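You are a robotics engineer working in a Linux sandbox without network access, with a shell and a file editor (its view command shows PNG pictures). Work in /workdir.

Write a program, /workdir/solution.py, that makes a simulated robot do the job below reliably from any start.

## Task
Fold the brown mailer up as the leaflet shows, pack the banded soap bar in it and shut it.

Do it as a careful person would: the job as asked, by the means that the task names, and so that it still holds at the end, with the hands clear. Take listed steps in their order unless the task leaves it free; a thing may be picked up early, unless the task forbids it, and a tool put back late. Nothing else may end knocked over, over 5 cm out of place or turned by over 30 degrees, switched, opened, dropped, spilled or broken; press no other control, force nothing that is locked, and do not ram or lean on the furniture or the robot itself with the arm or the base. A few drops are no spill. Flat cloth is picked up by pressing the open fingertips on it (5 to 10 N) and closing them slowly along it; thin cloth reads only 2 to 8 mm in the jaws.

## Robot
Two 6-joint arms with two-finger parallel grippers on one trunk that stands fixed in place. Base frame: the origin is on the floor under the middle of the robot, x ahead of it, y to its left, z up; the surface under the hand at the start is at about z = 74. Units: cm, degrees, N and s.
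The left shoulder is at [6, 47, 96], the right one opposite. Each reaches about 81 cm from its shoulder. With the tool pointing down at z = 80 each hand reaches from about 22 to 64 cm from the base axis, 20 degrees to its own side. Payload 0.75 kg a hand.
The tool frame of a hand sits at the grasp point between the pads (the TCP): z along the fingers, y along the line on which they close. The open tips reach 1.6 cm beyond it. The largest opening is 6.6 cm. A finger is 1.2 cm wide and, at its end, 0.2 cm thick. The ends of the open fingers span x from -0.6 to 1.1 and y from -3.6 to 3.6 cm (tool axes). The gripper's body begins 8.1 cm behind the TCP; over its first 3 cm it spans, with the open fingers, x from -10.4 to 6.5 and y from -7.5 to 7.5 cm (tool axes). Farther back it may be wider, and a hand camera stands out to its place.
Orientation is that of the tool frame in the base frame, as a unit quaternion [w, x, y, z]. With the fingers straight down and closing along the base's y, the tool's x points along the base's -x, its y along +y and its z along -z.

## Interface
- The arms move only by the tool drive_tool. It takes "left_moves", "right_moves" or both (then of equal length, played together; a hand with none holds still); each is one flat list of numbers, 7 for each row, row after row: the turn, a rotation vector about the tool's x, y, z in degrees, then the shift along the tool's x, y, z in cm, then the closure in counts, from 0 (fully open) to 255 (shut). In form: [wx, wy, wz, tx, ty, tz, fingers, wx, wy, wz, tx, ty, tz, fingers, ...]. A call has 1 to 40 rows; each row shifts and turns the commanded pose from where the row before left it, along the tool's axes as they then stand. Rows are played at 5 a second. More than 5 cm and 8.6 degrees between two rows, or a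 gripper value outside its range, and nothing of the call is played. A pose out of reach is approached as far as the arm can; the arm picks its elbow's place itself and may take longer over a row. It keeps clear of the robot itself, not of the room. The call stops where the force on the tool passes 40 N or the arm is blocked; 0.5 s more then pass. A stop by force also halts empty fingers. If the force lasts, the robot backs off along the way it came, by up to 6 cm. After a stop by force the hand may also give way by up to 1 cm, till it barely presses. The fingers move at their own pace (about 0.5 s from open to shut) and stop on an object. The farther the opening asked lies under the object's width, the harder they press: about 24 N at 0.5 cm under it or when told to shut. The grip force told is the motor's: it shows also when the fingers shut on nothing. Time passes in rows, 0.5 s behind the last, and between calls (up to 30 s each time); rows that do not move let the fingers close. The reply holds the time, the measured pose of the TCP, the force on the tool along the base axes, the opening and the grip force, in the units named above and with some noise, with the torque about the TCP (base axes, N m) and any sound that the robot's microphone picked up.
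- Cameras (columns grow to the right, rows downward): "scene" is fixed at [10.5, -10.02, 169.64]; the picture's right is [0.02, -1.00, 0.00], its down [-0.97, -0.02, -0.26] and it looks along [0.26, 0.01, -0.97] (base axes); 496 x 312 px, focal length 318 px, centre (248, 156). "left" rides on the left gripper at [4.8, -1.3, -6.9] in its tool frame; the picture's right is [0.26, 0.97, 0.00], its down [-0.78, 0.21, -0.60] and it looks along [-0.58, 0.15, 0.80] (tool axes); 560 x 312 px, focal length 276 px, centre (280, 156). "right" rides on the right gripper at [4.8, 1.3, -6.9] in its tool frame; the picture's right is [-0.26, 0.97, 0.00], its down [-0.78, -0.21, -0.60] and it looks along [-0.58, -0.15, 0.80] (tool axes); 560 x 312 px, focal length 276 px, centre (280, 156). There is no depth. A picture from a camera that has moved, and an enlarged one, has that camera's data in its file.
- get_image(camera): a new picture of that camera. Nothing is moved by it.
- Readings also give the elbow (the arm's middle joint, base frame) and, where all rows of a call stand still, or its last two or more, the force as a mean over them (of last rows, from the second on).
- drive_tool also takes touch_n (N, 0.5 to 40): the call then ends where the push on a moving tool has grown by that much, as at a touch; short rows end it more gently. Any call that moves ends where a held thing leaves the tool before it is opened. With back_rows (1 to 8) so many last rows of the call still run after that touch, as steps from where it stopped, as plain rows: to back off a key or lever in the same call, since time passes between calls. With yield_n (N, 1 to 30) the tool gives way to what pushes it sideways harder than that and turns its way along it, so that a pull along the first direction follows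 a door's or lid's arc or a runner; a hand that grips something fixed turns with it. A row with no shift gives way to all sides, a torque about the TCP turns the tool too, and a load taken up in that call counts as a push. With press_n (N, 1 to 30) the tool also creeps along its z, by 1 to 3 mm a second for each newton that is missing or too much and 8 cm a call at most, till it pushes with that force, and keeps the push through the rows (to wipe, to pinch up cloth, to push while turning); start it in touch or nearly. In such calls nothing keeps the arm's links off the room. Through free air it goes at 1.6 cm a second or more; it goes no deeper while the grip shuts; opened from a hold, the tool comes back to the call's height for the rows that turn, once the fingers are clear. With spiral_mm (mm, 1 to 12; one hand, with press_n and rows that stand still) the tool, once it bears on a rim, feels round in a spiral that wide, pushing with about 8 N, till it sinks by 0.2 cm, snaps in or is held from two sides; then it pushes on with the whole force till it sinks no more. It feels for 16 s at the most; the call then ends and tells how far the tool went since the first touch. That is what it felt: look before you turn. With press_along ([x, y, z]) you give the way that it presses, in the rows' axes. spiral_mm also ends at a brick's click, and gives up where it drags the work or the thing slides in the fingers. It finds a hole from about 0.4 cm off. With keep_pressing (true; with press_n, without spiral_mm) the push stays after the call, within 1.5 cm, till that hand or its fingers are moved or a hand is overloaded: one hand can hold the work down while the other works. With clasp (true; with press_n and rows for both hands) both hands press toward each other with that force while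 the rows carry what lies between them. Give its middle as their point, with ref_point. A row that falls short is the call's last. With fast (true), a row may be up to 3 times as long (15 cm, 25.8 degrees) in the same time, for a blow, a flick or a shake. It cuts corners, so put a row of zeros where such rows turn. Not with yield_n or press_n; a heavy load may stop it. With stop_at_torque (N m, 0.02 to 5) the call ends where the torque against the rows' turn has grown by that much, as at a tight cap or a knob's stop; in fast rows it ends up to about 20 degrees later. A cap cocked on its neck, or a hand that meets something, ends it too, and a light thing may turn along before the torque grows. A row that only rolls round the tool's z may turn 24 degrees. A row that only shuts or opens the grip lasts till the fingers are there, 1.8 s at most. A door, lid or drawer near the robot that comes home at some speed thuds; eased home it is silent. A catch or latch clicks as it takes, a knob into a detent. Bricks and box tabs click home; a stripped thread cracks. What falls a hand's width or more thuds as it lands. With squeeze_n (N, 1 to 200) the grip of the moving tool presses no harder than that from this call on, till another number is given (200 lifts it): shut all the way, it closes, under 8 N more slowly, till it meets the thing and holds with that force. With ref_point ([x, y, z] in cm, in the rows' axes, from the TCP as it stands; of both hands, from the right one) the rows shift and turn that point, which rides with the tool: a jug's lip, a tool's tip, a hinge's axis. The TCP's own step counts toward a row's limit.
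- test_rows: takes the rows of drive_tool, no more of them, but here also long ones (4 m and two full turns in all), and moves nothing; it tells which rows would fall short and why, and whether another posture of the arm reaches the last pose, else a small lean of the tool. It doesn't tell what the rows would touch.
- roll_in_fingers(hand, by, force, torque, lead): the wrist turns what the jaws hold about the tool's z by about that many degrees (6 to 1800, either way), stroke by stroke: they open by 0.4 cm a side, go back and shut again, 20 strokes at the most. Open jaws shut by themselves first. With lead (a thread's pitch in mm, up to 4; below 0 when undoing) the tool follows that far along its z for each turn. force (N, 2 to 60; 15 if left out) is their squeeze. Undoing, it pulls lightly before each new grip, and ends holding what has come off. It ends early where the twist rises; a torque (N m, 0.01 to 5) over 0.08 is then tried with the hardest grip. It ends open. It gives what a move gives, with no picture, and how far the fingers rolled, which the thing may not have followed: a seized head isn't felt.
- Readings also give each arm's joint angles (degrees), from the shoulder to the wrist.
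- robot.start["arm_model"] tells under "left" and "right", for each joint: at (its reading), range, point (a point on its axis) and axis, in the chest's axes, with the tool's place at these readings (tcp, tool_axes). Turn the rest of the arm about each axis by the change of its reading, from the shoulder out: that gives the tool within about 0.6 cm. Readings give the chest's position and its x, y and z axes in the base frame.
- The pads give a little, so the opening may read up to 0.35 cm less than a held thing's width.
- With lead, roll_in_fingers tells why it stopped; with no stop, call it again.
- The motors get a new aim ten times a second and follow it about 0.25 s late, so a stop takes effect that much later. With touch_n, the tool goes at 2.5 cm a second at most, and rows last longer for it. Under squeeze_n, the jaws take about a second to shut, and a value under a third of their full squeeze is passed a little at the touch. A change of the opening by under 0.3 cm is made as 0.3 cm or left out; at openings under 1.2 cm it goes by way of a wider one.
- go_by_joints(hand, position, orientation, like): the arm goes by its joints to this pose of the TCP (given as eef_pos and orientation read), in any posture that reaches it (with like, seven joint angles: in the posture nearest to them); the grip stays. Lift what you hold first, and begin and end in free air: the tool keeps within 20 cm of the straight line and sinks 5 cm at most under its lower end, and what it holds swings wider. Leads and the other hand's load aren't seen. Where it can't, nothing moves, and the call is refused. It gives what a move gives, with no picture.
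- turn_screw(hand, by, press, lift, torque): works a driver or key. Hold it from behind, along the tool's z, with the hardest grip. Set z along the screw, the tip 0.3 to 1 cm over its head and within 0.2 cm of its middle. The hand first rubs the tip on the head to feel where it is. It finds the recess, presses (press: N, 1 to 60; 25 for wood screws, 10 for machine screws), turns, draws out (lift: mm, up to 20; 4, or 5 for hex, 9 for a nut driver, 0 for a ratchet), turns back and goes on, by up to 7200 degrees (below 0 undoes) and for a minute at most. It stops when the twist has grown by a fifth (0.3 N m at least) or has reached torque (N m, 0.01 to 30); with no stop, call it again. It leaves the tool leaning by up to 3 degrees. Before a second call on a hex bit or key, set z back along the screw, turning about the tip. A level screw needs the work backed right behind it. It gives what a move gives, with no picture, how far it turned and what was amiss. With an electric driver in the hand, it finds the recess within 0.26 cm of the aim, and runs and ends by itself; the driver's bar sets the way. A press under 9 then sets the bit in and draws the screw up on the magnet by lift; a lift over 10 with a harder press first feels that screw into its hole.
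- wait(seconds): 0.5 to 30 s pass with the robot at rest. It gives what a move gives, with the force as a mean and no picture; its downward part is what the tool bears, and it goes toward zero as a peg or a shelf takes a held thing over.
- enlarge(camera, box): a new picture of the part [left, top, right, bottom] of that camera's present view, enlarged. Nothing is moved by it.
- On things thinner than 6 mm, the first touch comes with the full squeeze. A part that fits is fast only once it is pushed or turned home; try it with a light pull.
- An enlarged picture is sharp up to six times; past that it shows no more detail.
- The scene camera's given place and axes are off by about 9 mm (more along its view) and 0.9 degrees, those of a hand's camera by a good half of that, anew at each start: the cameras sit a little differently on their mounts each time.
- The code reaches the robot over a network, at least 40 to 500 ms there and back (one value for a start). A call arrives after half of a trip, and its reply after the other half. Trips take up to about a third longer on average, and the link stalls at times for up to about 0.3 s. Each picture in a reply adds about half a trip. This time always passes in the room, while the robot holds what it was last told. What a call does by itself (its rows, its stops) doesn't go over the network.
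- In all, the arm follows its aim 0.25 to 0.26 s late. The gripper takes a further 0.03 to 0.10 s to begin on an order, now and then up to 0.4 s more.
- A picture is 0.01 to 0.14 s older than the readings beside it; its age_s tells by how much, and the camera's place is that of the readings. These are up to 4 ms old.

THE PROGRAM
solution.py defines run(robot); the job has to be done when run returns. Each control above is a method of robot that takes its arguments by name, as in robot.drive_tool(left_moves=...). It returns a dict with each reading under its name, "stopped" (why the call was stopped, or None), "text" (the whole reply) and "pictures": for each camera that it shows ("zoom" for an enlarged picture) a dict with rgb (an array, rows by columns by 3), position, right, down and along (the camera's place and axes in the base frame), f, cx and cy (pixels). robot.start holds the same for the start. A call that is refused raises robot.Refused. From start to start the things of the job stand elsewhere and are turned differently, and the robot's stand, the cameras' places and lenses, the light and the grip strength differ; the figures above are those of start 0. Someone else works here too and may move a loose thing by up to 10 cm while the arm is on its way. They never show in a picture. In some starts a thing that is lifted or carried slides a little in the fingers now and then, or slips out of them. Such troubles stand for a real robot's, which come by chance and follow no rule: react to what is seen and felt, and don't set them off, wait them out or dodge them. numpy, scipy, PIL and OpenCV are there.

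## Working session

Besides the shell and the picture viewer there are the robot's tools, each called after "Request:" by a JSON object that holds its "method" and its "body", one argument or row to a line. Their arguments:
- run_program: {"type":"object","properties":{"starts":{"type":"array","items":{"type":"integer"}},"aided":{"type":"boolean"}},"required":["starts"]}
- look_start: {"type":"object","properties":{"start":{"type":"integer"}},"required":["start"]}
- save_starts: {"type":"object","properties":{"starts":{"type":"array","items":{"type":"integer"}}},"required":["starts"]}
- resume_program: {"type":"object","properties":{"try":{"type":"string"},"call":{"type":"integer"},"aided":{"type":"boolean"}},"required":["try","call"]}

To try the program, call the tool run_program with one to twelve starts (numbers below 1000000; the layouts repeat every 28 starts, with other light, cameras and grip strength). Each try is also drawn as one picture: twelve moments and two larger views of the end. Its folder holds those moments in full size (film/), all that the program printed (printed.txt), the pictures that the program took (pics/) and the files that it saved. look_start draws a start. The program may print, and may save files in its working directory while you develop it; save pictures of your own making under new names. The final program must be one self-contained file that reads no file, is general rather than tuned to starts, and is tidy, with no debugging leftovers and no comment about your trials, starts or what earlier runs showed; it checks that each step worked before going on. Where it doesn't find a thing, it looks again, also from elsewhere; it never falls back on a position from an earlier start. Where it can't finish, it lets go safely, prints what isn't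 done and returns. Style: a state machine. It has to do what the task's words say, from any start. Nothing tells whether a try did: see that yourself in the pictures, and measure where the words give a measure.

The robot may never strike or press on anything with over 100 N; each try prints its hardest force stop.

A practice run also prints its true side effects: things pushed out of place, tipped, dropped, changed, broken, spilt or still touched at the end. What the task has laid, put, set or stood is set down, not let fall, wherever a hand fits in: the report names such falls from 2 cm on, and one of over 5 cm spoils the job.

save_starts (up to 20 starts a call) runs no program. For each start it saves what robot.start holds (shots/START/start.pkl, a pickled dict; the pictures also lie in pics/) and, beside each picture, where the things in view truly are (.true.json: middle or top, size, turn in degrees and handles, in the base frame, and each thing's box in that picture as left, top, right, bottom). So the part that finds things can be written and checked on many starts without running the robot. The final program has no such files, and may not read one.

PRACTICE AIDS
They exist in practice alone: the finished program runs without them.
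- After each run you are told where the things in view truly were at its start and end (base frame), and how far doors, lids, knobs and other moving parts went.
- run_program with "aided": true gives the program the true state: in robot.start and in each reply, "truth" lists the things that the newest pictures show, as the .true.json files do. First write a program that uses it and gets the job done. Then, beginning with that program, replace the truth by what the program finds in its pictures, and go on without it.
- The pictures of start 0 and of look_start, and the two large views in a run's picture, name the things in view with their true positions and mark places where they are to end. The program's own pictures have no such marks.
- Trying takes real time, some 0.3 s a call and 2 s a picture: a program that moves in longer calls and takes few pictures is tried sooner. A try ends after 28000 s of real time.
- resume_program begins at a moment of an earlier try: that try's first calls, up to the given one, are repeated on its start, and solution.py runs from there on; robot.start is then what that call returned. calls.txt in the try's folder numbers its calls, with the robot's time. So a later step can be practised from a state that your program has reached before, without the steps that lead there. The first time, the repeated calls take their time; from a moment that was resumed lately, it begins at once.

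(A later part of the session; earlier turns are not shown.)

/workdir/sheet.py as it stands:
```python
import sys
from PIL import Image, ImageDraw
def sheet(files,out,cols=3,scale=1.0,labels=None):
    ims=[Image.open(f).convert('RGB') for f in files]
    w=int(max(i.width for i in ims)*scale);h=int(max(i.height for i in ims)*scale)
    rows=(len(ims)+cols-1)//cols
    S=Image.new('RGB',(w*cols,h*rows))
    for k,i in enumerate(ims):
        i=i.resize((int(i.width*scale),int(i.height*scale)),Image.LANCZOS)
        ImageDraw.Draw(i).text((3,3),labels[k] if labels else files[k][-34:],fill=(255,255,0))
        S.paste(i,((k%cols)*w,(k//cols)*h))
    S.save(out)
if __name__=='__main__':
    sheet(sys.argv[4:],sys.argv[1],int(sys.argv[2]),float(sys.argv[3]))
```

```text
truly, parts that move: brown mailer right front ear turns from 90 (shut) to 0 (open) degrees: -0 at the start, -10 to 149.4 on the way, 89.4 at the end; brown mailer right inner wall turns from 90 (shut) to 0 (open) degrees: -0 at the start, -0 to 110.2 on the way, 98.6 at the end; brown mailer right wall top turns from 90 (shut) to 0 (open) degrees: -0 at the start, -0.2 to 98.3 on the way, 80.6 at the end; brown mailer right outer wall turns from 90 (shut) to 0 (open) degrees: -0 at the start, -0.1 to 90.5 on the way, 89.6 at the end; brown mailer left outer wall turns from 90 (shut) to 0 (open) degrees: -0 at the start, -0 to 90.5 on the way, 89.5 at the end; brown mailer left front ear turns from 90 (shut) to 0 (open) degrees: -0 at the start, -10 to 149 on the way, 89.4 at the end; brown mailer left wall top turns from 90 (shut) to 0 (open) degrees: -0 at the start, -0 to 97.8 on the way, 83.8 at the end; brown mailer front wall turns from 90 (shut) to 0 (open) degrees: 0 at the start, 0 to 139.5 on the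 way, 89.1 at the end
the soap bar is packed and the mailer is shut

start 519: the program ran to its end; ended at 1502 s after 651 calls; force stops 0; side effects: none; picture: runs/160_start519/film.png
truly, at the start (base frame, cm): brown mailer middle [42.1, 7.3, 74.1], turned -63.0 degrees; banded soap bar middle [62.3, -13.3, 75.5], turned 25.0 degrees; brown mailer inside top [42.5, 7.5, 74.3], turned -63.0 degrees; brown mailer left front ear middle [30.4, 13.4, 74.1], turned to -0.0 degrees (shut 90.0, open 0.0); brown mailer left outer wall middle [36.9, 17.7, 74.1], turned to -0.0 degrees (shut 90.0, open 0.0); brown mailer front wall middle [35.1, 3.8, 74.1], turned to 0.0 degrees (shut 90.0, open 0.0); brown mailer left wall top middle [35.5, 20.4, 74.1], turned to -0.0 degrees (shut 90.0, open 0.0); brown mailer left inner wall middle [34.1, 23.1, 74.1], turned to -0.0 degrees (shut 90.0, open 0.0); brown mailer left back ear middle [44.2, 20.4, 74.1], turned to 0.0 degrees (shut 90.0, open 0.0); brown mailer back wall middle [49.2, 10.9, 74.1], turned to -0.0 degrees (shut 90.0, open 0.0); brown mailer right front ear middle [40.1, -5.8, 74.1], turned to -0.0 degrees (shut 90.0, open 0.0); brown mailer right outer wall middle [47.4, -3.0, 74.1], turned to -0.0 degrees (shut 90.0, open 0.0); brown mailer left lid wing middle [51.7, 23.1, 74.1], turned to 0.0 degrees (shut 90.0, open 0.0); brown mailer lid middle [56.1, 14.4, 74.1], turned to -0.0 degrees (shut 90.0, open 0.0); brown mailer right back ear middle [53.9, 1.3, 74.1], turned to 0.0 degrees (shut 90.0, open 0.0); brown mailer right wall top middle [48.8, -5.8, 74.1], turned to -0.0 degrees (shut 90.0, open 0.0)
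truly, at the end (base frame, cm): brown mailer right wall top middle [34.5, -0.4, 79.7], turned to 85.0 degrees (shut 90.0, open 0.0); brown mailer left wall top middle [36.7, 16.5, 79.7], turned to 80.4 degrees (shut 90.0, open 0.0); brown mailer right outer wall middle [34.4, -0.7, 76.9], turned to 89.5 degrees (shut 90.0, open 0.0); brown mailer right inner wall middle [34.5, 0.0, 77.0], turned to 94.2 degrees (shut 90.0, open 0.0); brown mailer left outer wall middle [36.8, 16.9, 76.9], turned to 89.6 degrees (shut 90.0, open 0.0); brown mailer right lid wing middle [34.7, 0.4, 77.4], turned to 89.8 degrees (shut 90.0, open 0.0); brown mailer left inner wall middle [36.7, 16.2, 77.1], turned to 98.8 degrees (shut 90.0, open 0.0); brown mailer lid middle [35.6, 8.1, 79.4], turned to 91.3 degrees (shut 90.0, open 0.0); brown mailer back wall middle [40.6, 7.4, 76.9], turned to 91.3 degrees (shut 90.0, open 0.0); brown mailer front wall middle [30.5, 8.8, 76.9], turned to 89.1 degrees (shut 90.0, open 0.0); guest soap middle [66.3, -21.4, 76.7], turned -42.0 degrees; guest soap middle [70.6, -17.1, 76.7], turned -47.0 degrees; guest soap middle [74.8, -12.9, 76.7], turned -43.0 degrees
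truly, parts that move: brown mailer left front ear turns from 90 (shut) to 0 (open) degrees: -0 at the start, -13 to 150.8 on the way, 89.4 at the end; brown mailer left outer wall turns from 90 (shut) to 0 (open) degrees: -0 at the start, -0 to 90.5 on the way, 89.6 at the end; brown mailer front wall turns from 90 (shut) to 0 (open) degrees: 0 at the start, 0 to 141 on the way, 89.1 at the end; brown mailer left wall top turns from 90 (shut) to 0 (open) degrees: -0 at the start, -0 to 96.1 on the way, 80.4 at the end; brown mailer left inner wall turns from 90 (shut) to 0 (open) degrees: -0 at the start, -0.1 to 111.4 on the way, 98.8 at the end; brown mailer left back ear turns from 90 (shut) to 0 (open) degrees: 0 at the start, -27.6 to 136.2 on the way, 89.5 at the end; brown mailer back wall turns from 90 (shut) to 0 (open) degrees: -0 at the start, -0 to 147.7 on the way, 91.3 at the end; brown mailer right front ear turns from 90 (shut) to 0 (open) degrees: -0 at the start, -13 to 151.6 on the way, 89.4 at the end
pack the soap bar: the soap bar has been moved
pack the soap bar: not yet done
the soap bar is packed and the mailer is shut

start 443: the program ran to its end; ended at 1269 s after 580 calls; force stops 0; side effects: none; picture: runs/160_start443/film.png
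truly, at the start (base frame, cm): brown mailer middle [34.5, 1.4, 74.1], turned -100.0 degrees; banded soap bar middle [38.8, -28.0, 75.5], turned -21.0 degrees; brown mailer inside top [34.9, 1.3, 74.3], turned -100.0 degrees; guest soap middle [44.8, -37.0, 76.7], turned -93.0 degrees; guest soap middle [38.8, -37.0, 76.7], turned -88.0 degrees; guest soap middle [32.8, -37.0, 76.7], turned -92.0 degrees; brown mailer front wall middle [26.7, 2.8, 74.1], turned to 0.0 degrees (shut 90.0, open 0.0); guest soap middle [26.8, -37.0, 76.7], turned -87.0 degrees; brown mailer left front ear middle [28.7, 13.3, 74.1], turned to -0.0 degrees (shut 90.0, open 0.0); brown mailer right inner wall middle [31.4, -16.0, 74.1], turned to -0.0 degrees (shut 90.0, open 0.0); brown mailer right back ear middle [40.2, -10.5, 74.1], turned to 0.0 degrees (shut 90.0, open 0.0); brown mailer left outer wall middle [36.5, 12.8, 74.1], turned to -0.0 degrees (shut 90.0, open 0.0); brown mailer right lid wing middle [48.2, -10.9, 74.1], turned to 0.0 degrees (shut 90.0, open 0.0); brown mailer right wall top middle [31.9, -13.0, 74.1], turned to -0.0 degrees (shut 90.0, open 0.0); brown mailer left wall top middle [37.1, 15.9, 74.1], turned to -0.0 degrees (shut 90.0, open 0.0); brown mailer right outer wall middle [32.4, -10.0, 74.1], turned to -0.0 degrees (shut 90.0, open 0.0)
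truly, at the end (base frame, cm): brown mailer middle [33.1, -3.1, 74.1], turned -91.0 degrees; guest soap middle [32.8, -37.0, 76.7], turned -92.0 degrees; guest soap middle [26.8, -37.0, 76.7], turned -87.0 degrees; guest soap middle [38.8, -37.0, 76.7], turned -88.0 degrees; guest soap middle [44.8, -37.0, 76.7], turned -93.0 degrees; brown mailer right wall top middle [33.0, -11.7, 79.7], turned to 80.8 degrees (shut 90.0, open 0.0); brown mailer right outer wall middle [32.9, -12.0, 76.9], turned to 89.6 degrees (shut 90.0, open 0.0); brown mailer right inner wall middle [33.0, -11.3, 77.1], turned to 98.3 degrees (shut 90.0, open 0.0); brown mailer right lid wing middle [33.0, -10.7, 77.4], turned to 95.4 degrees (shut 90.0, open 0.0); brown mailer left wall top middle [33.3, 5.4, 79.7], turned to 82.5 degrees (shut 90.0, open 0.0); brown mailer left outer wall middle [33.3, 5.7, 76.9], turned to 89.5 degrees (shut 90.0, open 0.0); brown mailer left inner wall middle [33.3, 5.0, 77.1], turned to 96.7 degrees (shut 90.0, open 0.0); brown mailer lid middle [33.2, -3.1, 79.4], turned to 91.3 degrees (shut 90.0, open 0.0); brown mailer tuck flap middle [28.2, -3.0, 76.8], turned to 88.2 degrees (shut 90.0, open 0.0); brown mailer front wall middle [27.9, -3.0, 76.9], turned to 89.1 degrees (shut 90.0, open 0.0); brown mailer back wall middle [38.2, -3.3, 76.9], turned to 91.3 degrees (shut 90.0, open 0.0)
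truly, parts that move: brown mailer front wall turns from 90 (shut) to 0 (open) degrees: 0 at the start, 0 to 139.8 on the way, 89.1 at the end; brown mailer left front ear turns from 90 (shut) to 0 (open) degrees: -0 at the start, -10.6 to 147.2 on the way, 89.4 at the end; brown mailer right inner wall turns from 90 (shut) to 0 (open) degrees: -0 at the start, -0 to 110.6 on the way, 98.3 at the end; brown mailer right back ear turns from 90 (shut) to 0 (open) degrees: 0 at the start, -28.4 to 140.3 on the way, 89.5 at the end; brown mailer left outer wall turns from 90 (shut) to 0 (open) degrees: -0 at the start, -0 to 90.5 on the way, 89.5 at the end; brown mailer right lid wing turns from 90 (shut) to 0 (open) degrees: 0 at the start, -0.6 to 169.4 on the way, 95.4 at the end; brown mailer right wall top turns from 90 (shut) to 0 (open) degrees: -0 at the start, -0.3 to 98.8 on the way, 80.8 at the end; brown mailer left wall top turns from 90 (shut) to 0 (open) degrees: -0 at the start, -0 to 98 on the way, 82.5 at the end
lift the front wall: not yet done
the soap bar is packed and the mailer is shut

start 444: the program ran to its end; ended at 1187 s after 583 calls; force stops 0; side effects: none; picture: runs/160_start444/film.png
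truly, at the start (base frame, cm): brown mailer middle [36.9, -1.4, 74.1], turned -116.0 degrees; banded soap bar middle [33.0, -32.5, 75.5], turned 0.0 degrees; brown mailer inside top [37.3, -1.6, 74.3], turned -116.0 degrees; guest soap middle [44.8, -42.0, 76.7], turned -93.0 degrees; guest soap middle [38.8, -42.0, 76.7], turned -88.0 degrees; brown mailer left front ear middle [34.6, 11.6, 74.1], turned to -0.0 degrees (shut 90.0, open 0.0); brown mailer front wall middle [29.8, 2.0, 74.1], turned to 0.0 degrees (shut 90.0, open 0.0); brown mailer left outer wall middle [41.9, 9.0, 74.1], turned to -0.0 degrees (shut 90.0, open 0.0); brown mailer left wall top middle [43.3, 11.8, 74.1], turned to -0.0 degrees (shut 90.0, open 0.0); brown mailer left inner wall middle [44.6, 14.5, 74.1], turned to -0.0 degrees (shut 90.0, open 0.0); brown mailer right lid wing middle [46.8, -17.0, 74.1], turned to 0.0 degrees (shut 90.0, open 0.0); brown mailer left back ear middle [48.5, 4.9, 74.1], turned to 0.0 degrees (shut 90.0, open 0.0); brown mailer right back ear middle [39.2, -14.4, 74.1], turned to 0.0 degrees (shut 90.0, open 0.0); brown mailer back wall middle [44.0, -4.8, 74.1], turned to -0.0 degrees (shut 90.0, open 0.0); brown mailer right inner wall middle [29.2, -17.3, 74.1], turned to -0.0 degrees (shut 90.0, open 0.0); brown mailer right front ear middle [25.2, -7.7, 74.1], turned to -0.0 degrees (shut 90.0, open 0.0)
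truly, at the end (base frame, cm): guest soap middle [32.8, -42.0, 76.7], turned -92.0 degrees; guest soap middle [26.8, -42.0, 76.7], turned -87.0 degrees; guest soap middle [38.8, -42.0, 76.7], turned -88.0 degrees; guest soap middle [44.8, -42.0, 76.7], turned -93.0 degrees; brown mailer right wall top middle [32.2, -15.7, 79.7], turned to 80.4 degrees (shut 90.0, open 0.0); brown mailer right outer wall middle [32.2, -16.0, 76.9], turned to 89.6 degrees (shut 90.0, open 0.0); brown mailer right inner wall middle [32.2, -15.3, 77.1], turned to 98.8 degrees (shut 90.0, open 0.0); brown mailer right lid wing middle [32.3, -14.8, 77.4], turned to 93.1 degrees (shut 90.0, open 0.0); brown mailer left wall top middle [32.6, 1.4, 79.7], turned to 81.1 degrees (shut 90.0, open 0.0); brown mailer left outer wall middle [32.6, 1.7, 76.9], turned to 89.6 degrees (shut 90.0, open 0.0); brown mailer left inner wall middle [32.6, 1.0, 77.1], turned to 98.1 degrees (shut 90.0, open 0.0); brown mailer lid middle [32.4, -7.2, 79.4], turned to 91.3 degrees (shut 90.0, open 0.0); brown mailer back wall middle [37.5, -7.3, 76.9], turned to 91.3 degrees (shut 90.0, open 0.0); brown mailer tuck flap middle [27.5, -7.0, 76.8], turned to 88.2 degrees (shut 90.0, open 0.0); brown mailer front wall middle [27.2, -7.0, 76.9], turned to 89.1 degrees (shut 90.0, open 0.0); washcloth middle [34.1, -62.7, 76.0], its own corners [[35.4, -62.5, 74.5], [42.8, -70.9, 74.5], [22.0, -62.0, 74.5], [34.5, -48.8, 74.6]], 40% lying open
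truly, parts that move: brown mailer left front ear turns from 90 (shut) to 0 (open) degrees: -0 at the start, -7.5 to 147.3 on the way, 89.4 at the end; brown mailer front wall turns from 90 (shut) to 0 (open) degrees: 0 at the start, 0 to 138.4 on the way, 89.1 at the end; brown mailer left outer wall turns from 90 (shut) to 0 (open) degrees: -0 at the start, -0 to 90.5 on the way, 89.6 at the end; brown mailer left wall top turns from 90 (shut) to 0 (open) degrees: -0 at the start, -0 to 98.3 on the way, 81.1 at the end; brown mailer left inner wall turns from 90 (shut) to 0 (open) degrees: -0 at the start, -0.1 to 110.6 on the way, 98.1 at the end; brown mailer right lid wing turns from 90 (shut) to 0 (open) degrees: 0 at the start, -1.1 to 161.8 on the way, 93.1 at the end; brown mailer left back ear turns from 90 (shut) to 0 (open) degrees: 0 at the start, -31 to 139.6 on the way, 89.5 at the end; brown mailer right back ear turns from 90 (shut) to 0 (open) degrees: 0 at the start, -31 to 141.1 on the way, 89.5 at the end
lift the front wall: not yet done
the soap bar is packed and the mailer is shut

start 445: the program ran to its end; ended at 1295 s after 629 calls; force stops 0; side effects: none; picture: runs/160_start445/film.png
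truly, at the start (base frame, cm): brown mailer middle [35.0, 3.0, 74.1], turned -79.0 degrees; banded soap bar middle [28.9, -26.1, 75.5], turned -29.0 degrees; brown mailer inside top [35.4, 3.0, 74.3], turned -79.0 degrees; brown mailer left outer wall middle [32.9, 14.4, 74.1], turned to -0.0 degrees (shut 90.0, open 0.0); brown mailer left wall top middle [32.3, 17.4, 74.1], turned to -0.0 degrees (shut 90.0, open 0.0); brown mailer left front ear middle [25.4, 12.0, 74.1], turned to -0.0 degrees (shut 90.0, open 0.0); brown mailer left back ear middle [40.6, 15.0, 74.1], turned to 0.0 degrees (shut 90.0, open 0.0); brown mailer left inner wall middle [31.7, 20.3, 74.1], turned to -0.0 degrees (shut 90.0, open 0.0); brown mailer front wall middle [27.3, 1.5, 74.1], turned to 0.0 degrees (shut 90.0, open 0.0); brown mailer back wall middle [42.8, 4.4, 74.1], turned to -0.0 degrees (shut 90.0, open 0.0); guest soap middle [32.8, -37.0, 76.7], turned -92.0 degrees; guest soap middle [38.8, -37.0, 76.7], turned -88.0 degrees; guest soap middle [26.8, -37.0, 76.7], turned -87.0 degrees; brown mailer left lid wing middle [48.6, 15.4, 74.1], turned to 0.0 degrees (shut 90.0, open 0.0); guest soap middle [44.8, -37.0, 76.7], turned -93.0 degrees; brown mailer right inner wall middle [38.4, -14.4, 74.1], turned to -0.0 degrees (shut 90.0, open 0.0)
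truly, at the end (base frame, cm): guest soap middle [32.8, -37.0, 76.7], turned -92.0 degrees; guest soap middle [26.8, -37.0, 76.7], turned -87.0 degrees; guest soap middle [38.8, -37.0, 76.7], turned -88.0 degrees; guest soap middle [44.8, -37.0, 76.7], turned -93.0 degrees; brown mailer right wall top middle [32.5, -12.4, 79.7], turned to 81.4 degrees (shut 90.0, open 0.0); brown mailer right outer wall middle [32.5, -12.7, 76.9], turned to 89.6 degrees (shut 90.0, open 0.0); brown mailer right inner wall middle [32.5, -12.0, 77.1], turned to 97.8 degrees (shut 90.0, open 0.0); brown mailer right lid wing middle [32.5, -11.5, 77.4], turned to 93.5 degrees (shut 90.0, open 0.0); brown mailer left wall top middle [32.2, 4.6, 79.7], turned to 81.4 degrees (shut 90.0, open 0.0); brown mailer left outer wall middle [32.2, 5.0, 76.9], turned to 89.6 degrees (shut 90.0, open 0.0); brown mailer left inner wall middle [32.2, 4.3, 77.1], turned to 97.7 degrees (shut 90.0, open 0.0); brown mailer lid middle [32.3, -3.9, 79.4], turned to 91.3 degrees (shut 90.0, open 0.0); brown mailer tuck flap middle [27.4, -4.0, 76.8], turned to 88.3 degrees (shut 90.0, open 0.0); brown mailer front wall middle [27.1, -4.0, 76.9], turned to 89.1 degrees (shut 90.0, open 0.0); brown mailer back wall middle [37.4, -3.8, 76.9], turned to 91.4 degrees (shut 90.0, open 0.0); washcloth middle [34.1, -57.7, 76.0], its own corners [[35.4, -57.5, 74.5], [42.8, -65.9, 74.5], [22.0, -57.0, 74.5], [34.5, -43.8, 74.6]], 40% lying open
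truly, parts that move: brown mailer left outer wall turns from 90 (shut) to 0 (open) degrees: -0 at the start, -0 to 90.5 on the way, 89.6 at the end; brown mailer left wall top turns from 90 (shut) to 0 (open) degrees: -0 at the start, -0.2 to 98.1 on the way, 81.4 at the end; brown mailer left front ear turns from 90 (shut) to 0 (open) degrees: -0 at the start, -6.8 to 150.8 on the way, 89.4 at the end; brown mailer left back ear turns from 90 (shut) to 0 (open) degrees: 0 at the start, -40.3 to 138.7 on the way, 89.5 at the end; brown mailer left inner wall turns from 90 (shut) to 0 (open) degrees: -0 at the start, -0.2 to 110.5 on the way, 97.7 at the end; brown mailer front wall turns from 90 (shut) to 0 (open) degrees: 0 at the start, 0 to 138 on the way, 89.1 at the end; brown mailer back wall turns from 90 (shut) to 0 (open) degrees: -0 at the start, -0 to 151.2 on the way, 91.4 at the end; brown mailer left lid wing turns from 90 (shut) to 0 (open) degrees: 0 at the start, 0 to 164.8 on the way, 93.7 at the end
lift the front wall: not yet done
lift the front wall: not yet done
the soap bar is packed and the mailer is shut

start 446: the program ran to its end; ended at 1209 s after 567 calls; force stops 0; side effects: none; picture: runs/160_start446/film.png
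truly, at the start (base frame, cm): brown mailer middle [40.0, 1.1, 74.1], turned -122.0 degrees; banded soap bar middle [35.3, -25.8, 75.5], turned 11.0 degrees; brown mailer inside top [40.3, 0.9, 74.3], turned -122.0 degrees; brown mailer front wall middle [33.3, 5.4, 74.1], turned to 0.0 degrees (shut 90.0, open 0.0); brown mailer left front ear middle [39.2, 14.4, 74.1], turned to -0.0 degrees (shut 90.0, open 0.0); brown mailer left outer wall middle [46.2, 10.9, 74.1], turned to -0.0 degrees (shut 90.0, open 0.0); brown mailer right front ear middle [27.7, -3.7, 74.1], turned to -0.0 degrees (shut 90.0, open 0.0); brown mailer left wall top middle [47.9, 13.5, 74.1], turned to -0.0 degrees (shut 90.0, open 0.0); brown mailer right outer wall middle [33.8, -8.6, 74.1], turned to -0.0 degrees (shut 90.0, open 0.0); brown mailer back wall middle [46.7, -3.1, 74.1], turned to -0.0 degrees (shut 90.0, open 0.0); brown mailer left inner wall middle [49.5, 16.1, 74.1], turned to -0.0 degrees (shut 90.0, open 0.0); brown mailer right inner wall middle [30.5, -13.8, 74.1], turned to -0.0 degrees (shut 90.0, open 0.0); brown mailer left back ear middle [52.3, 6.0, 74.1], turned to 0.0 degrees (shut 90.0, open 0.0); brown mailer right back ear middle [40.8, -12.1, 74.1], turned to 0.0 degrees (shut 90.0, open 0.0); brown mailer right wall top middle [32.1, -11.2, 74.1], turned to -0.0 degrees (shut 90.0, open 0.0); guest soap middle [38.8, -37.0, 76.7], turned -88.0 degrees
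truly, at the end (base frame, cm): guest soap middle [32.8, -37.0, 76.7], turned -92.0 degrees; guest soap middle [26.8, -37.0, 76.7], turned -87.0 degrees; guest soap middle [38.8, -37.0, 76.7], turned -88.0 degrees; guest soap middle [44.8, -37.0, 76.7], turned -93.0 degrees; brown mailer right wall top middle [31.4, -11.5, 79.7], turned to 81.2 degrees (shut 90.0, open 0.0); brown mailer right outer wall middle [31.3, -11.8, 76.9], turned to 89.6 degrees (shut 90.0, open 0.0); brown mailer right inner wall middle [31.4, -11.1, 77.1], turned to 98.0 degrees (shut 90.0, open 0.0); brown mailer right lid wing middle [31.5, -10.6, 77.4], turned to 94.0 degrees (shut 90.0, open 0.0); brown mailer left wall top middle [32.9, 5.5, 79.7], turned to 82.2 degrees (shut 90.0, open 0.0); brown mailer left outer wall middle [32.9, 5.8, 76.9], turned to 89.5 degrees (shut 90.0, open 0.0); brown mailer left inner wall middle [32.8, 5.1, 77.1], turned to 97.0 degrees (shut 90.0, open 0.0); brown mailer lid middle [32.2, -3.0, 79.4], turned to 91.3 degrees (shut 90.0, open 0.0); brown mailer back wall middle [37.2, -3.5, 76.9], turned to 91.3 degrees (shut 90.0, open 0.0); brown mailer tuck flap middle [27.3, -2.6, 76.8], turned to 88.2 degrees (shut 90.0, open 0.0); brown mailer front wall middle [27.0, -2.6, 76.9], turned to 89.1 degrees (shut 90.0, open 0.0); washcloth middle [34.1, -57.7, 76.0], its own corners [[35.4, -57.5, 74.5], [42.8, -65.9, 74.5], [22.0, -57.0, 74.5], [34.5, -43.8, 74.6]], 40% lying open
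truly, parts that move: brown mailer front wall turns from 90 (shut) to 0 (open) degrees: 0 at the start, 0 to 140 on the way, 89.1 at the end; brown mailer left front ear turns from 90 (shut) to 0 (open) degrees: -0 at the start, -10.9 to 147.9 on the way, 89.4 at the end; brown mailer left outer wall turns from 90 (shut) to 0 (open) degrees: -0 at the start, -0 to 90.5 on the way, 89.5 at the end; brown mailer right front ear turns from 90 (shut) to 0 (open) degrees: -0 at the start, -10.9 to 147.1 on the way, 89.4 at the end; brown mailer left wall top turns from 90 (shut) to 0 (open) degrees: -0 at the start, -0 to 98.1 on the way, 82.2 at the end; brown mailer right outer wall turns from 90 (shut) to 0 (open) degrees: -0 at the start, -0.1 to 90.5 on the way, 89.6 at the end; brown mailer back wall turns from 90 (shut) to 0 (open) degrees: -0 at the start, -0 to 148.8 on the way, 91.3 at the end; brown mailer left inner wall turns from 90 (shut) to 0 (open) degrees: -0 at the start, -0 to 111.3 on the way, 97 at the end
lift the front wall: not yet done
the soap bar is packed and the mailer is shut

start 448: the program ran to its end; ended at 1275 s after 568 calls; force stops 0; side effects: none; picture: runs/160_start448/film.png
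truly, at the start (base frame, cm): brown mailer middle [27.5, -4.1, 74.1], turned -88.0 degrees; banded soap bar middle [35.3, -28.0, 75.5], turned 21.0 degrees; brown mailer inside top [27.9, -4.0, 74.3], turned -88.0 degrees; brown mailer left back ear middle [34.9, 6.9, 74.1], turned to 0.0 degrees (shut 90.0, open 0.0); brown mailer back wall middle [35.4, -3.8, 74.1], turned to -0.0 degrees (shut 90.0, open 0.0); guest soap middle [32.8, -37.0, 76.7], turned -92.0 degrees; guest soap middle [38.8, -37.0, 76.7], turned -88.0 degrees; brown mailer left lid wing middle [42.9, 6.1, 74.1], turned to 0.0 degrees (shut 90.0, open 0.0); brown mailer left outer wall middle [27.2, 7.5, 74.1], turned to -0.0 degrees (shut 90.0, open 0.0); brown mailer lid middle [43.1, -3.6, 74.1], turned to -0.0 degrees (shut 90.0, open 0.0); guest soap middle [26.8, -37.0, 76.7], turned -87.0 degrees; brown mailer left wall top middle [27.1, 10.6, 74.1], turned to -0.0 degrees (shut 90.0, open 0.0); guest soap middle [44.8, -37.0, 76.7], turned -93.0 degrees; brown mailer right inner wall middle [28.0, -21.7, 74.1], turned to -0.0 degrees (shut 90.0, open 0.0); brown mailer left inner wall middle [27.0, 13.6, 74.1], turned to -0.0 degrees (shut 90.0, open 0.0); brown mailer right wall top middle [27.9, -18.7, 74.1], turned to -0.0 degrees (shut 90.0, open 0.0)
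truly, at the end (base frame, cm): guest soap middle [32.8, -37.0, 76.7], turned -92.0 degrees; guest soap middle [26.8, -37.0, 76.7], turned -87.0 degrees; guest soap middle [38.8, -37.0, 76.7], turned -88.0 degrees; brown mailer right wall top middle [32.0, -12.2, 79.7], turned to 80.7 degrees (shut 90.0, open 0.0); guest soap middle [44.8, -37.0, 76.7], turned -93.0 degrees; brown mailer right outer wall middle [31.9, -12.6, 76.9], turned to 89.6 degrees (shut 90.0, open 0.0); brown mailer right inner wall middle [32.0, -11.9, 77.1], turned to 98.5 degrees (shut 90.0, open 0.0); brown mailer left wall top middle [32.7, 4.8, 79.7], turned to 82.1 degrees (shut 90.0, open 0.0); brown mailer left outer wall middle [32.7, 5.1, 76.9], turned to 89.5 degrees (shut 90.0, open 0.0); brown mailer left inner wall middle [32.7, 4.4, 77.1], turned to 97.1 degrees (shut 90.0, open 0.0); brown mailer lid middle [32.4, -3.7, 79.4], turned to 91.3 degrees (shut 90.0, open 0.0); brown mailer tuck flap middle [27.5, -3.5, 76.8], turned to 88.2 degrees (shut 90.0, open 0.0); brown mailer front wall middle [27.2, -3.5, 76.9], turned to 89.1 degrees (shut 90.0, open 0.0); brown mailer back wall middle [37.4, -4.0, 76.9], turned to 91.4 degrees (shut 90.0, open 0.0); washcloth middle [34.1, -57.7, 76.0], its own corners [[35.4, -57.5, 74.5], [42.8, -65.9, 74.5], [22.0, -57.0, 74.5], [34.5, -43.8, 74.6]], 40% lying open
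truly, parts that move: brown mailer left back ear turns from 90 (shut) to 0 (open) degrees: 0 at the start, -25.3 to 139.8 on the way, 89.5 at the end; brown mailer back wall turns from 90 (shut) to 0 (open) degrees: -0 at the start, -0 to 146.9 on the way, 91.4 at the end; brown mailer left lid wing turns from 90 (shut) to 0 (open) degrees: 0 at the start, -0.7 to 162.9 on the way, 92.9 at the end; brown mailer left outer wall turns from 90 (shut) to 0 (open) degrees: -0 at the start, -0 to 90.5 on the way, 89.5 at the end; brown mailer lid turns from 90 (shut) to 0 (open) degrees: -0 at the start, -75.6 to 91.3 on the way, 91.3 at the end; brown mailer left wall top turns from 90 (shut) to 0 (open) degrees: -0 at the start, -0 to 97.6 on the way, 82.1 at the end; brown mailer right inner wall turns from 90 (shut) to 0 (open) degrees: -0 at the start, -0 to 110.9 on the way, 98.5 at the end; brown mailer left inner wall turns from 90 (shut) to 0 (open) degrees: -0 at the start, -0.1 to 110.6 on the way, 97.1 at the end
lift the front wall: not yet done
the soap bar is packed and the mailer is shut

start 449: the program ran to its end; ended at 1188 s after 603 calls; force stops 0; side effects: none; picture: runs/160_start449/film.png
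truly, at the start (base frame, cm): brown mailer middle [34.5, -7.9, 74.1], turned -114.0 degrees; banded soap bar middle [37.9, -27.6, 75.5], turned -24.0 degrees; brown mailer inside top [34.9, -8.1, 74.3], turned -114.0 degrees; guest soap middle [38.8, -37.0, 76.7], turned -88.0 degrees; guest soap middle [44.8, -37.0, 76.7], turned -93.0 degrees; guest soap middle [32.8, -37.0, 76.7], turned -92.0 degrees; guest soap middle [26.8, -37.0, 76.7], turned -87.0 degrees; brown mailer left front ear middle [31.7, 5.0, 74.1], turned to -0.0 degrees (shut 90.0, open 0.0); brown mailer front wall middle [27.3, -4.8, 74.1], turned to 0.0 degrees (shut 90.0, open 0.0); washcloth middle [34.1, -57.7, 76.0], its own corners [[35.4, -57.5, 74.5], [42.8, -65.9, 74.5], [22.0, -57.0, 74.5], [34.5, -43.8, 74.6]], 40% lying open; brown mailer left outer wall middle [39.1, 2.7, 74.1], turned to -0.0 degrees (shut 90.0, open 0.0); brown mailer right lid wing middle [45.0, -23.1, 74.1], turned to 0.0 degrees (shut 90.0, open 0.0); brown mailer left wall top middle [40.4, 5.5, 74.1], turned to -0.0 degrees (shut 90.0, open 0.0); brown mailer right back ear middle [37.3, -20.9, 74.1], turned to 0.0 degrees (shut 90.0, open 0.0); brown mailer right inner wall middle [27.4, -24.1, 74.1], turned to -0.0 degrees (shut 90.0, open 0.0); brown mailer left inner wall middle [41.6, 8.3, 74.1], turned to -0.0 degrees (shut 90.0, open 0.0)
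truly, at the end (base frame, cm): guest soap middle [32.8, -37.0, 76.7], turned -92.0 degrees; guest soap middle [26.8, -37.0, 76.7], turned -87.0 degrees; guest soap middle [38.8, -37.0, 76.7], turned -88.0 degrees; brown mailer right wall top middle [33.2, -12.1, 79.7], turned to 81.2 degrees (shut 90.0, open 0.0); guest soap middle [44.8, -37.0, 76.7], turned -93.0 degrees; brown mailer right outer wall middle [33.2, -12.4, 76.9], turned to 89.6 degrees (shut 90.0, open 0.0); brown mailer right inner wall middle [33.2, -11.7, 77.1], turned to 97.9 degrees (shut 90.0, open 0.0); brown mailer right lid wing middle [33.3, -11.2, 77.4], turned to 92.7 degrees (shut 90.0, open 0.0); brown mailer left wall top middle [33.2, 5.0, 79.7], turned to 80.6 degrees (shut 90.0, open 0.0); brown mailer left outer wall middle [33.2, 5.3, 76.9], turned to 89.6 degrees (shut 90.0, open 0.0); brown mailer lid middle [33.2, -3.6, 79.4], turned to 91.3 degrees (shut 90.0, open 0.0); brown mailer left inner wall middle [33.2, 4.6, 77.1], turned to 98.6 degrees (shut 90.0, open 0.0); brown mailer tuck flap middle [28.3, -3.6, 76.8], turned to 88.3 degrees (shut 90.0, open 0.0); brown mailer front wall middle [28.0, -3.6, 76.9], turned to 89.1 degrees (shut 90.0, open 0.0); brown mailer back wall middle [38.3, -3.6, 76.9], turned to 91.4 degrees (shut 90.0, open 0.0); washcloth middle [34.1, -57.7, 76.0], its own corners [[35.4, -57.5, 74.5], [42.8, -65.9, 74.5], [22.0, -57.0, 74.5], [34.5, -43.8, 74.6]], 40% lying open
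truly, parts that move: brown mailer left front ear turns from 90 (shut) to 0 (open) degrees: -0 at the start, -12.5 to 148 on the way, 89.4 at the end; brown mailer front wall turns from 90 (shut) to 0 (open) degrees: 0 at the start, 0 to 140.7 on the way, 89.1 at the end; brown mailer left outer wall turns from 90 (shut) to 0 (open) degrees: -0 at the start, -0 to 90.5 on the way, 89.6 at the end; brown mailer right lid wing turns from 90 (shut) to 0 (open) degrees: 0 at the start, -1 to 162.4 on the way, 92.7 at the end; brown mailer left wall top turns from 90 (shut) to 0 (open) degrees: -0 at the start, -0 to 97.3 on the way, 80.6 at the end; brown mailer right back ear turns from 90 (shut) to 0 (open) degrees: 0 at the start, -29.1 to 146.5 on the way, 89.5 at the end; brown mailer right inner wall turns from 90 (shut) to 0 (open) degrees: -0 at the start, -0 to 110.6 on the way, 97.9 at the end; brown mailer left inner wall turns from 90 (shut) to 0 (open) degrees: -0 at the start, -0 to 110.8 on the way, 98.6 at the end
lift the front wall: not yet done
the soap bar is packed and the mailer is shut

start 450: the program ran to its end; ended at 1212 s after 615 calls; force stops 0; side effects: none; picture: runs/160_start450/film.png
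truly, at the start (base frame, cm): brown mailer middle [31.6, -8.0, 74.1], turned -67.0 degrees; banded soap bar middle [47.4, -29.0, 75.5], turned 5.0 degrees; brown mailer inside top [32.0, -7.9, 74.3], turned -67.0 degrees; brown mailer left outer wall middle [27.0, 2.6, 74.1], turned to -0.0 degrees (shut 90.0, open 0.0); brown mailer left wall top middle [25.8, 5.4, 74.1], turned to -0.0 degrees (shut 90.0, open 0.0); brown mailer left front ear middle [20.2, -1.3, 74.1], turned to -0.0 degrees (shut 90.0, open 0.0); brown mailer left back ear middle [34.5, 4.9, 74.1], turned to 0.0 degrees (shut 90.0, open 0.0); brown mailer front wall middle [24.4, -11.2, 74.1], turned to 0.0 degrees (shut 90.0, open 0.0); brown mailer left inner wall middle [24.6, 8.2, 74.1], turned to -0.0 degrees (shut 90.0, open 0.0); brown mailer back wall middle [38.9, -4.9, 74.1], turned to -0.0 degrees (shut 90.0, open 0.0); guest soap middle [38.8, -37.0, 76.7], turned -88.0 degrees; guest soap middle [44.8, -37.0, 76.7], turned -93.0 degrees; guest soap middle [32.8, -37.0, 76.7], turned -92.0 degrees; brown mailer left lid wing middle [42.2, 7.1, 74.1], turned to 0.0 degrees (shut 90.0, open 0.0); brown mailer lid middle [46.0, -1.8, 74.1], turned to -0.0 degrees (shut 90.0, open 0.0); brown mailer right outer wall middle [36.2, -18.7, 74.1], turned to -0.0 degrees (shut 90.0, open 0.0)
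truly, at the end (base frame, cm): guest soap middle [32.8, -37.0, 76.7], turned -92.0 degrees; guest soap middle [26.8, -37.0, 76.7], turned -87.0 degrees; guest soap middle [38.8, -37.0, 76.7], turned -88.0 degrees; guest soap middle [44.8, -37.0, 76.7], turned -93.0 degrees; brown mailer right wall top middle [32.3, -11.8, 79.7], turned to 80.7 degrees (shut 90.0, open 0.0); brown mailer right outer wall middle [32.3, -12.2, 76.9], turned to 89.6 degrees (shut 90.0, open 0.0); brown mailer right inner wall middle [32.3, -11.5, 77.1], turned to 98.4 degrees (shut 90.0, open 0.0); brown mailer right lid wing middle [32.4, -10.9, 77.4], turned to 93.8 degrees (shut 90.0, open 0.0); brown mailer left wall top middle [32.3, 5.2, 79.7], turned to 81.2 degrees (shut 90.0, open 0.0); brown mailer left outer wall middle [32.3, 5.5, 76.9], turned to 89.6 degrees (shut 90.0, open 0.0); brown mailer left inner wall middle [32.3, 4.8, 77.1], turned to 98.0 degrees (shut 90.0, open 0.0); brown mailer lid middle [32.4, -3.3, 79.4], turned to 91.5 degrees (shut 90.0, open 0.0); brown mailer tuck flap middle [27.5, -3.3, 76.8], turned to 88.0 degrees (shut 90.0, open 0.0); brown mailer front wall middle [27.2, -3.3, 76.9], turned to 89.3 degrees (shut 90.0, open 0.0); brown mailer back wall middle [37.4, -3.3, 76.9], turned to 91.2 degrees (shut 90.0, open 0.0); washcloth middle [34.1, -57.7, 76.0], its own corners [[35.4, -57.5, 74.5], [42.8, -65.9, 74.5], [22.0, -57.0, 74.5], [34.5, -43.8, 74.6]], 40% lying open
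truly, parts that move: brown mailer left outer wall turns from 90 (shut) to 0 (open) degrees: -0 at the start, -0 to 90.5 on the way, 89.6 at the end; brown mailer left wall top turns from 90 (shut) to 0 (open) degrees: -0 at the start, -0 to 97.7 on the way, 81.2 at the end; brown mailer left front ear turns from 90 (shut) to 0 (open) degrees: -0 at the start, -10.2 to 148.6 on the way, 89.4 at the end; brown mailer left back ear turns from 90 (shut) to 0 (open) degrees: 0 at the start, -30.3 to 138.6 on the way, 89.5 at the end; brown mailer front wall turns from 90 (shut) to 0 (open) degrees: 0 at the start, 0 to 139.6 on the way, 89.3 at the end; brown mailer left inner wall turns from 90 (shut) to 0 (open) degrees: -0 at the start, -0 to 111.4 on the way, 98 at the end; brown mailer back wall turns from 90 (shut) to 0 (open) degrees: -0 at the start, -0 to 148.8 on the way, 91.2 at the end; brown mailer left lid wing turns from 90 (shut) to 0 (open) degrees: 0 at the start, -0.8 to 162.1 on the way, 92.1 at the end
lift the front wall: not yet done
the soap bar is packed and the mailer is shut

start 451: the program ran to its end; ended at 1278 s after 625 calls; force stops 0; side effects: none; picture: runs/160_start451/film.png
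truly, at the start (base frame, cm): brown mailer middle [32.3, 0.9, 74.1], turned -122.0 degrees; banded soap bar middle [32.6, -26.7, 75.5], turned -7.0 degrees; brown mailer inside top [32.6, 0.7, 74.3], turned -122.0 degrees; guest soap middle [38.8, -37.0, 76.7], turned -88.0 degrees; guest soap middle [44.8, -37.0, 76.7], turned -93.0 degrees; guest soap middle [32.8, -37.0, 76.7], turned -92.0 degrees; guest soap middle [26.8, -37.0, 76.7], turned -87.0 degrees; brown mailer right lid wing middle [40.4, -15.6, 74.1], turned to 0.0 degrees (shut 90.0, open 0.0); brown mailer right back ear middle [33.2, -12.3, 74.1], turned to 0.0 degrees (shut 90.0, open 0.0); brown mailer front wall middle [25.6, 5.1, 74.1], turned to 0.0 degrees (shut 90.0, open 0.0); brown mailer left front ear middle [31.4, 14.1, 74.1], turned to -0.0 degrees (shut 90.0, open 0.0); brown mailer tuck flap middle [51.8, -11.3, 74.1], turned to -0.0 degrees (shut 90.0, open 0.0); brown mailer left outer wall middle [38.4, 10.7, 74.1], turned to -0.0 degrees (shut 90.0, open 0.0); brown mailer right inner wall middle [22.9, -14.1, 74.1], turned to -0.0 degrees (shut 90.0, open 0.0); brown mailer lid middle [45.5, -7.4, 74.1], turned to -0.0 degrees (shut 90.0, open 0.0); brown mailer right wall top middle [24.5, -11.5, 74.1], turned to -0.0 degrees (shut 90.0, open 0.0)
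truly, at the end (base frame, cm): guest soap middle [32.8, -37.0, 76.7], turned -92.0 degrees; guest soap middle [26.8, -37.0, 76.7], turned -87.0 degrees; guest soap middle [38.8, -37.0, 76.7], turned -88.0 degrees; brown mailer right wall top middle [32.5, -12.2, 79.7], turned to 80.7 degrees (shut 90.0, open 0.0); guest soap middle [44.8, -37.0, 76.7], turned -93.0 degrees; brown mailer right outer wall middle [32.5, -12.5, 76.9], turned to 89.6 degrees (shut 90.0, open 0.0); brown mailer right inner wall middle [32.5, -11.8, 77.1], turned to 98.4 degrees (shut 90.0, open 0.0); brown mailer right lid wing middle [32.6, -11.2, 77.4], turned to 94.8 degrees (shut 90.0, open 0.0); brown mailer left wall top middle [33.1, 4.8, 79.7], turned to 81.3 degrees (shut 90.0, open 0.0); brown mailer left outer wall middle [33.1, 5.2, 76.9], turned to 89.6 degrees (shut 90.0, open 0.0); brown mailer lid middle [32.8, -3.7, 79.4], turned to 91.3 degrees (shut 90.0, open 0.0); brown mailer left inner wall middle [33.0, 4.4, 77.1], turned to 97.9 degrees (shut 90.0, open 0.0); brown mailer tuck flap middle [27.9, -3.5, 76.8], turned to 88.2 degrees (shut 90.0, open 0.0); brown mailer front wall middle [27.6, -3.5, 76.9], turned to 89.1 degrees (shut 90.0, open 0.0); brown mailer back wall middle [37.9, -3.9, 76.9], turned to 91.3 degrees (shut 90.0, open 0.0); washcloth middle [34.1, -57.7, 76.0], its own corners [[35.4, -57.5, 74.5], [42.8, -65.9, 74.5], [22.0, -57.0, 74.5], [34.5, -43.8, 74.6]], 40% lying open
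truly, parts that move: brown mailer right lid wing turns from 90 (shut) to 0 (open) degrees: 0 at the start, -0.4 to 167.3 on the way, 94.8 at the end; brown mailer right back ear turns from 90 (shut) to 0 (open) degrees: 0 at the start, -37.3 to 141.5 on the way, 89.5 at the end; brown mailer front wall turns from 90 (shut) to 0 (open) degrees: 0 at the start, 0 to 139.5 on the way, 89.1 at the end; brown mailer left front ear turns from 90 (shut) to 0 (open) degrees: -0 at the start, -9.9 to 149.8 on the way, 89.4 at the end; brown mailer tuck flap turns from 90 (shut) to 0 (open) degrees: -0 at the start, -0 to 118.3 on the way, 88.2 at the end; brown mailer left outer wall turns from 90 (shut) to 0 (open) degrees: -0 at the start, -0 to 90.5 on the way, 89.6 at the end; brown mailer right inner wall turns from 90 (shut) to 0 (open) degrees: -0 at the start, -0 to 110.2 on the way, 98.4 at the end; brown mailer lid turns from 90 (shut) to 0 (open) degrees: -0 at the start, -75.7 to 91.3 on the way, 91.3 at the end
lift the front wall: not yet done
the soap bar is packed and the mailer is shut
```

```bash
cd /workdir && A=""; B=""; for s in 531 559 587 519 443 444 445 446 448 449 450 451; do d=runs/160_start$s; a=$(ls $d/pics/*_left.png | tail -5 | head -1); b=$(ls $d/pics/*_zoom.png | tail -1); A="$A $a"; B="$B $b"; done; python3 sheet.py /tmp/tray.png 3 0.8 $A; python3 sheet.py /tmp/end.png 4 0.6 $B; echo $A; echo $B
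```

```text
runs/160_start531/pics/622_left.png runs/160_start559/pics/654_left.png runs/160_start587/pics/637_left.png runs/160_start519/pics/663_left.png runs/160_start443/pics/585_left.png runs/160_start444/pics/588_left.png runs/160_start445/pics/635_left.png runs/160_start446/pics/573_left.png runs/160_start448/pics/572_left.png runs/160_start449/pics/605_left.png runs/160_start450/pics/614_left.png runs/160_start451/pics/631_left.png
runs/160_start531/pics/673_zoom.png runs/160_start559/pics/714_zoom.png runs/160_start587/pics/695_zoom.png runs/160_start519/pics/713_zoom.png runs/160_start443/pics/638_zoom.png runs/160_start444/pics/641_zoom.png runs/160_start445/pics/688_zoom.png runs/160_start446/pics/624_zoom.png runs/160_start448/pics/626_zoom.png runs/160_start449/pics/660_zoom.png runs/160_start450/pics/673_zoom.png runs/160_start451/pics/683_zoom.png
```

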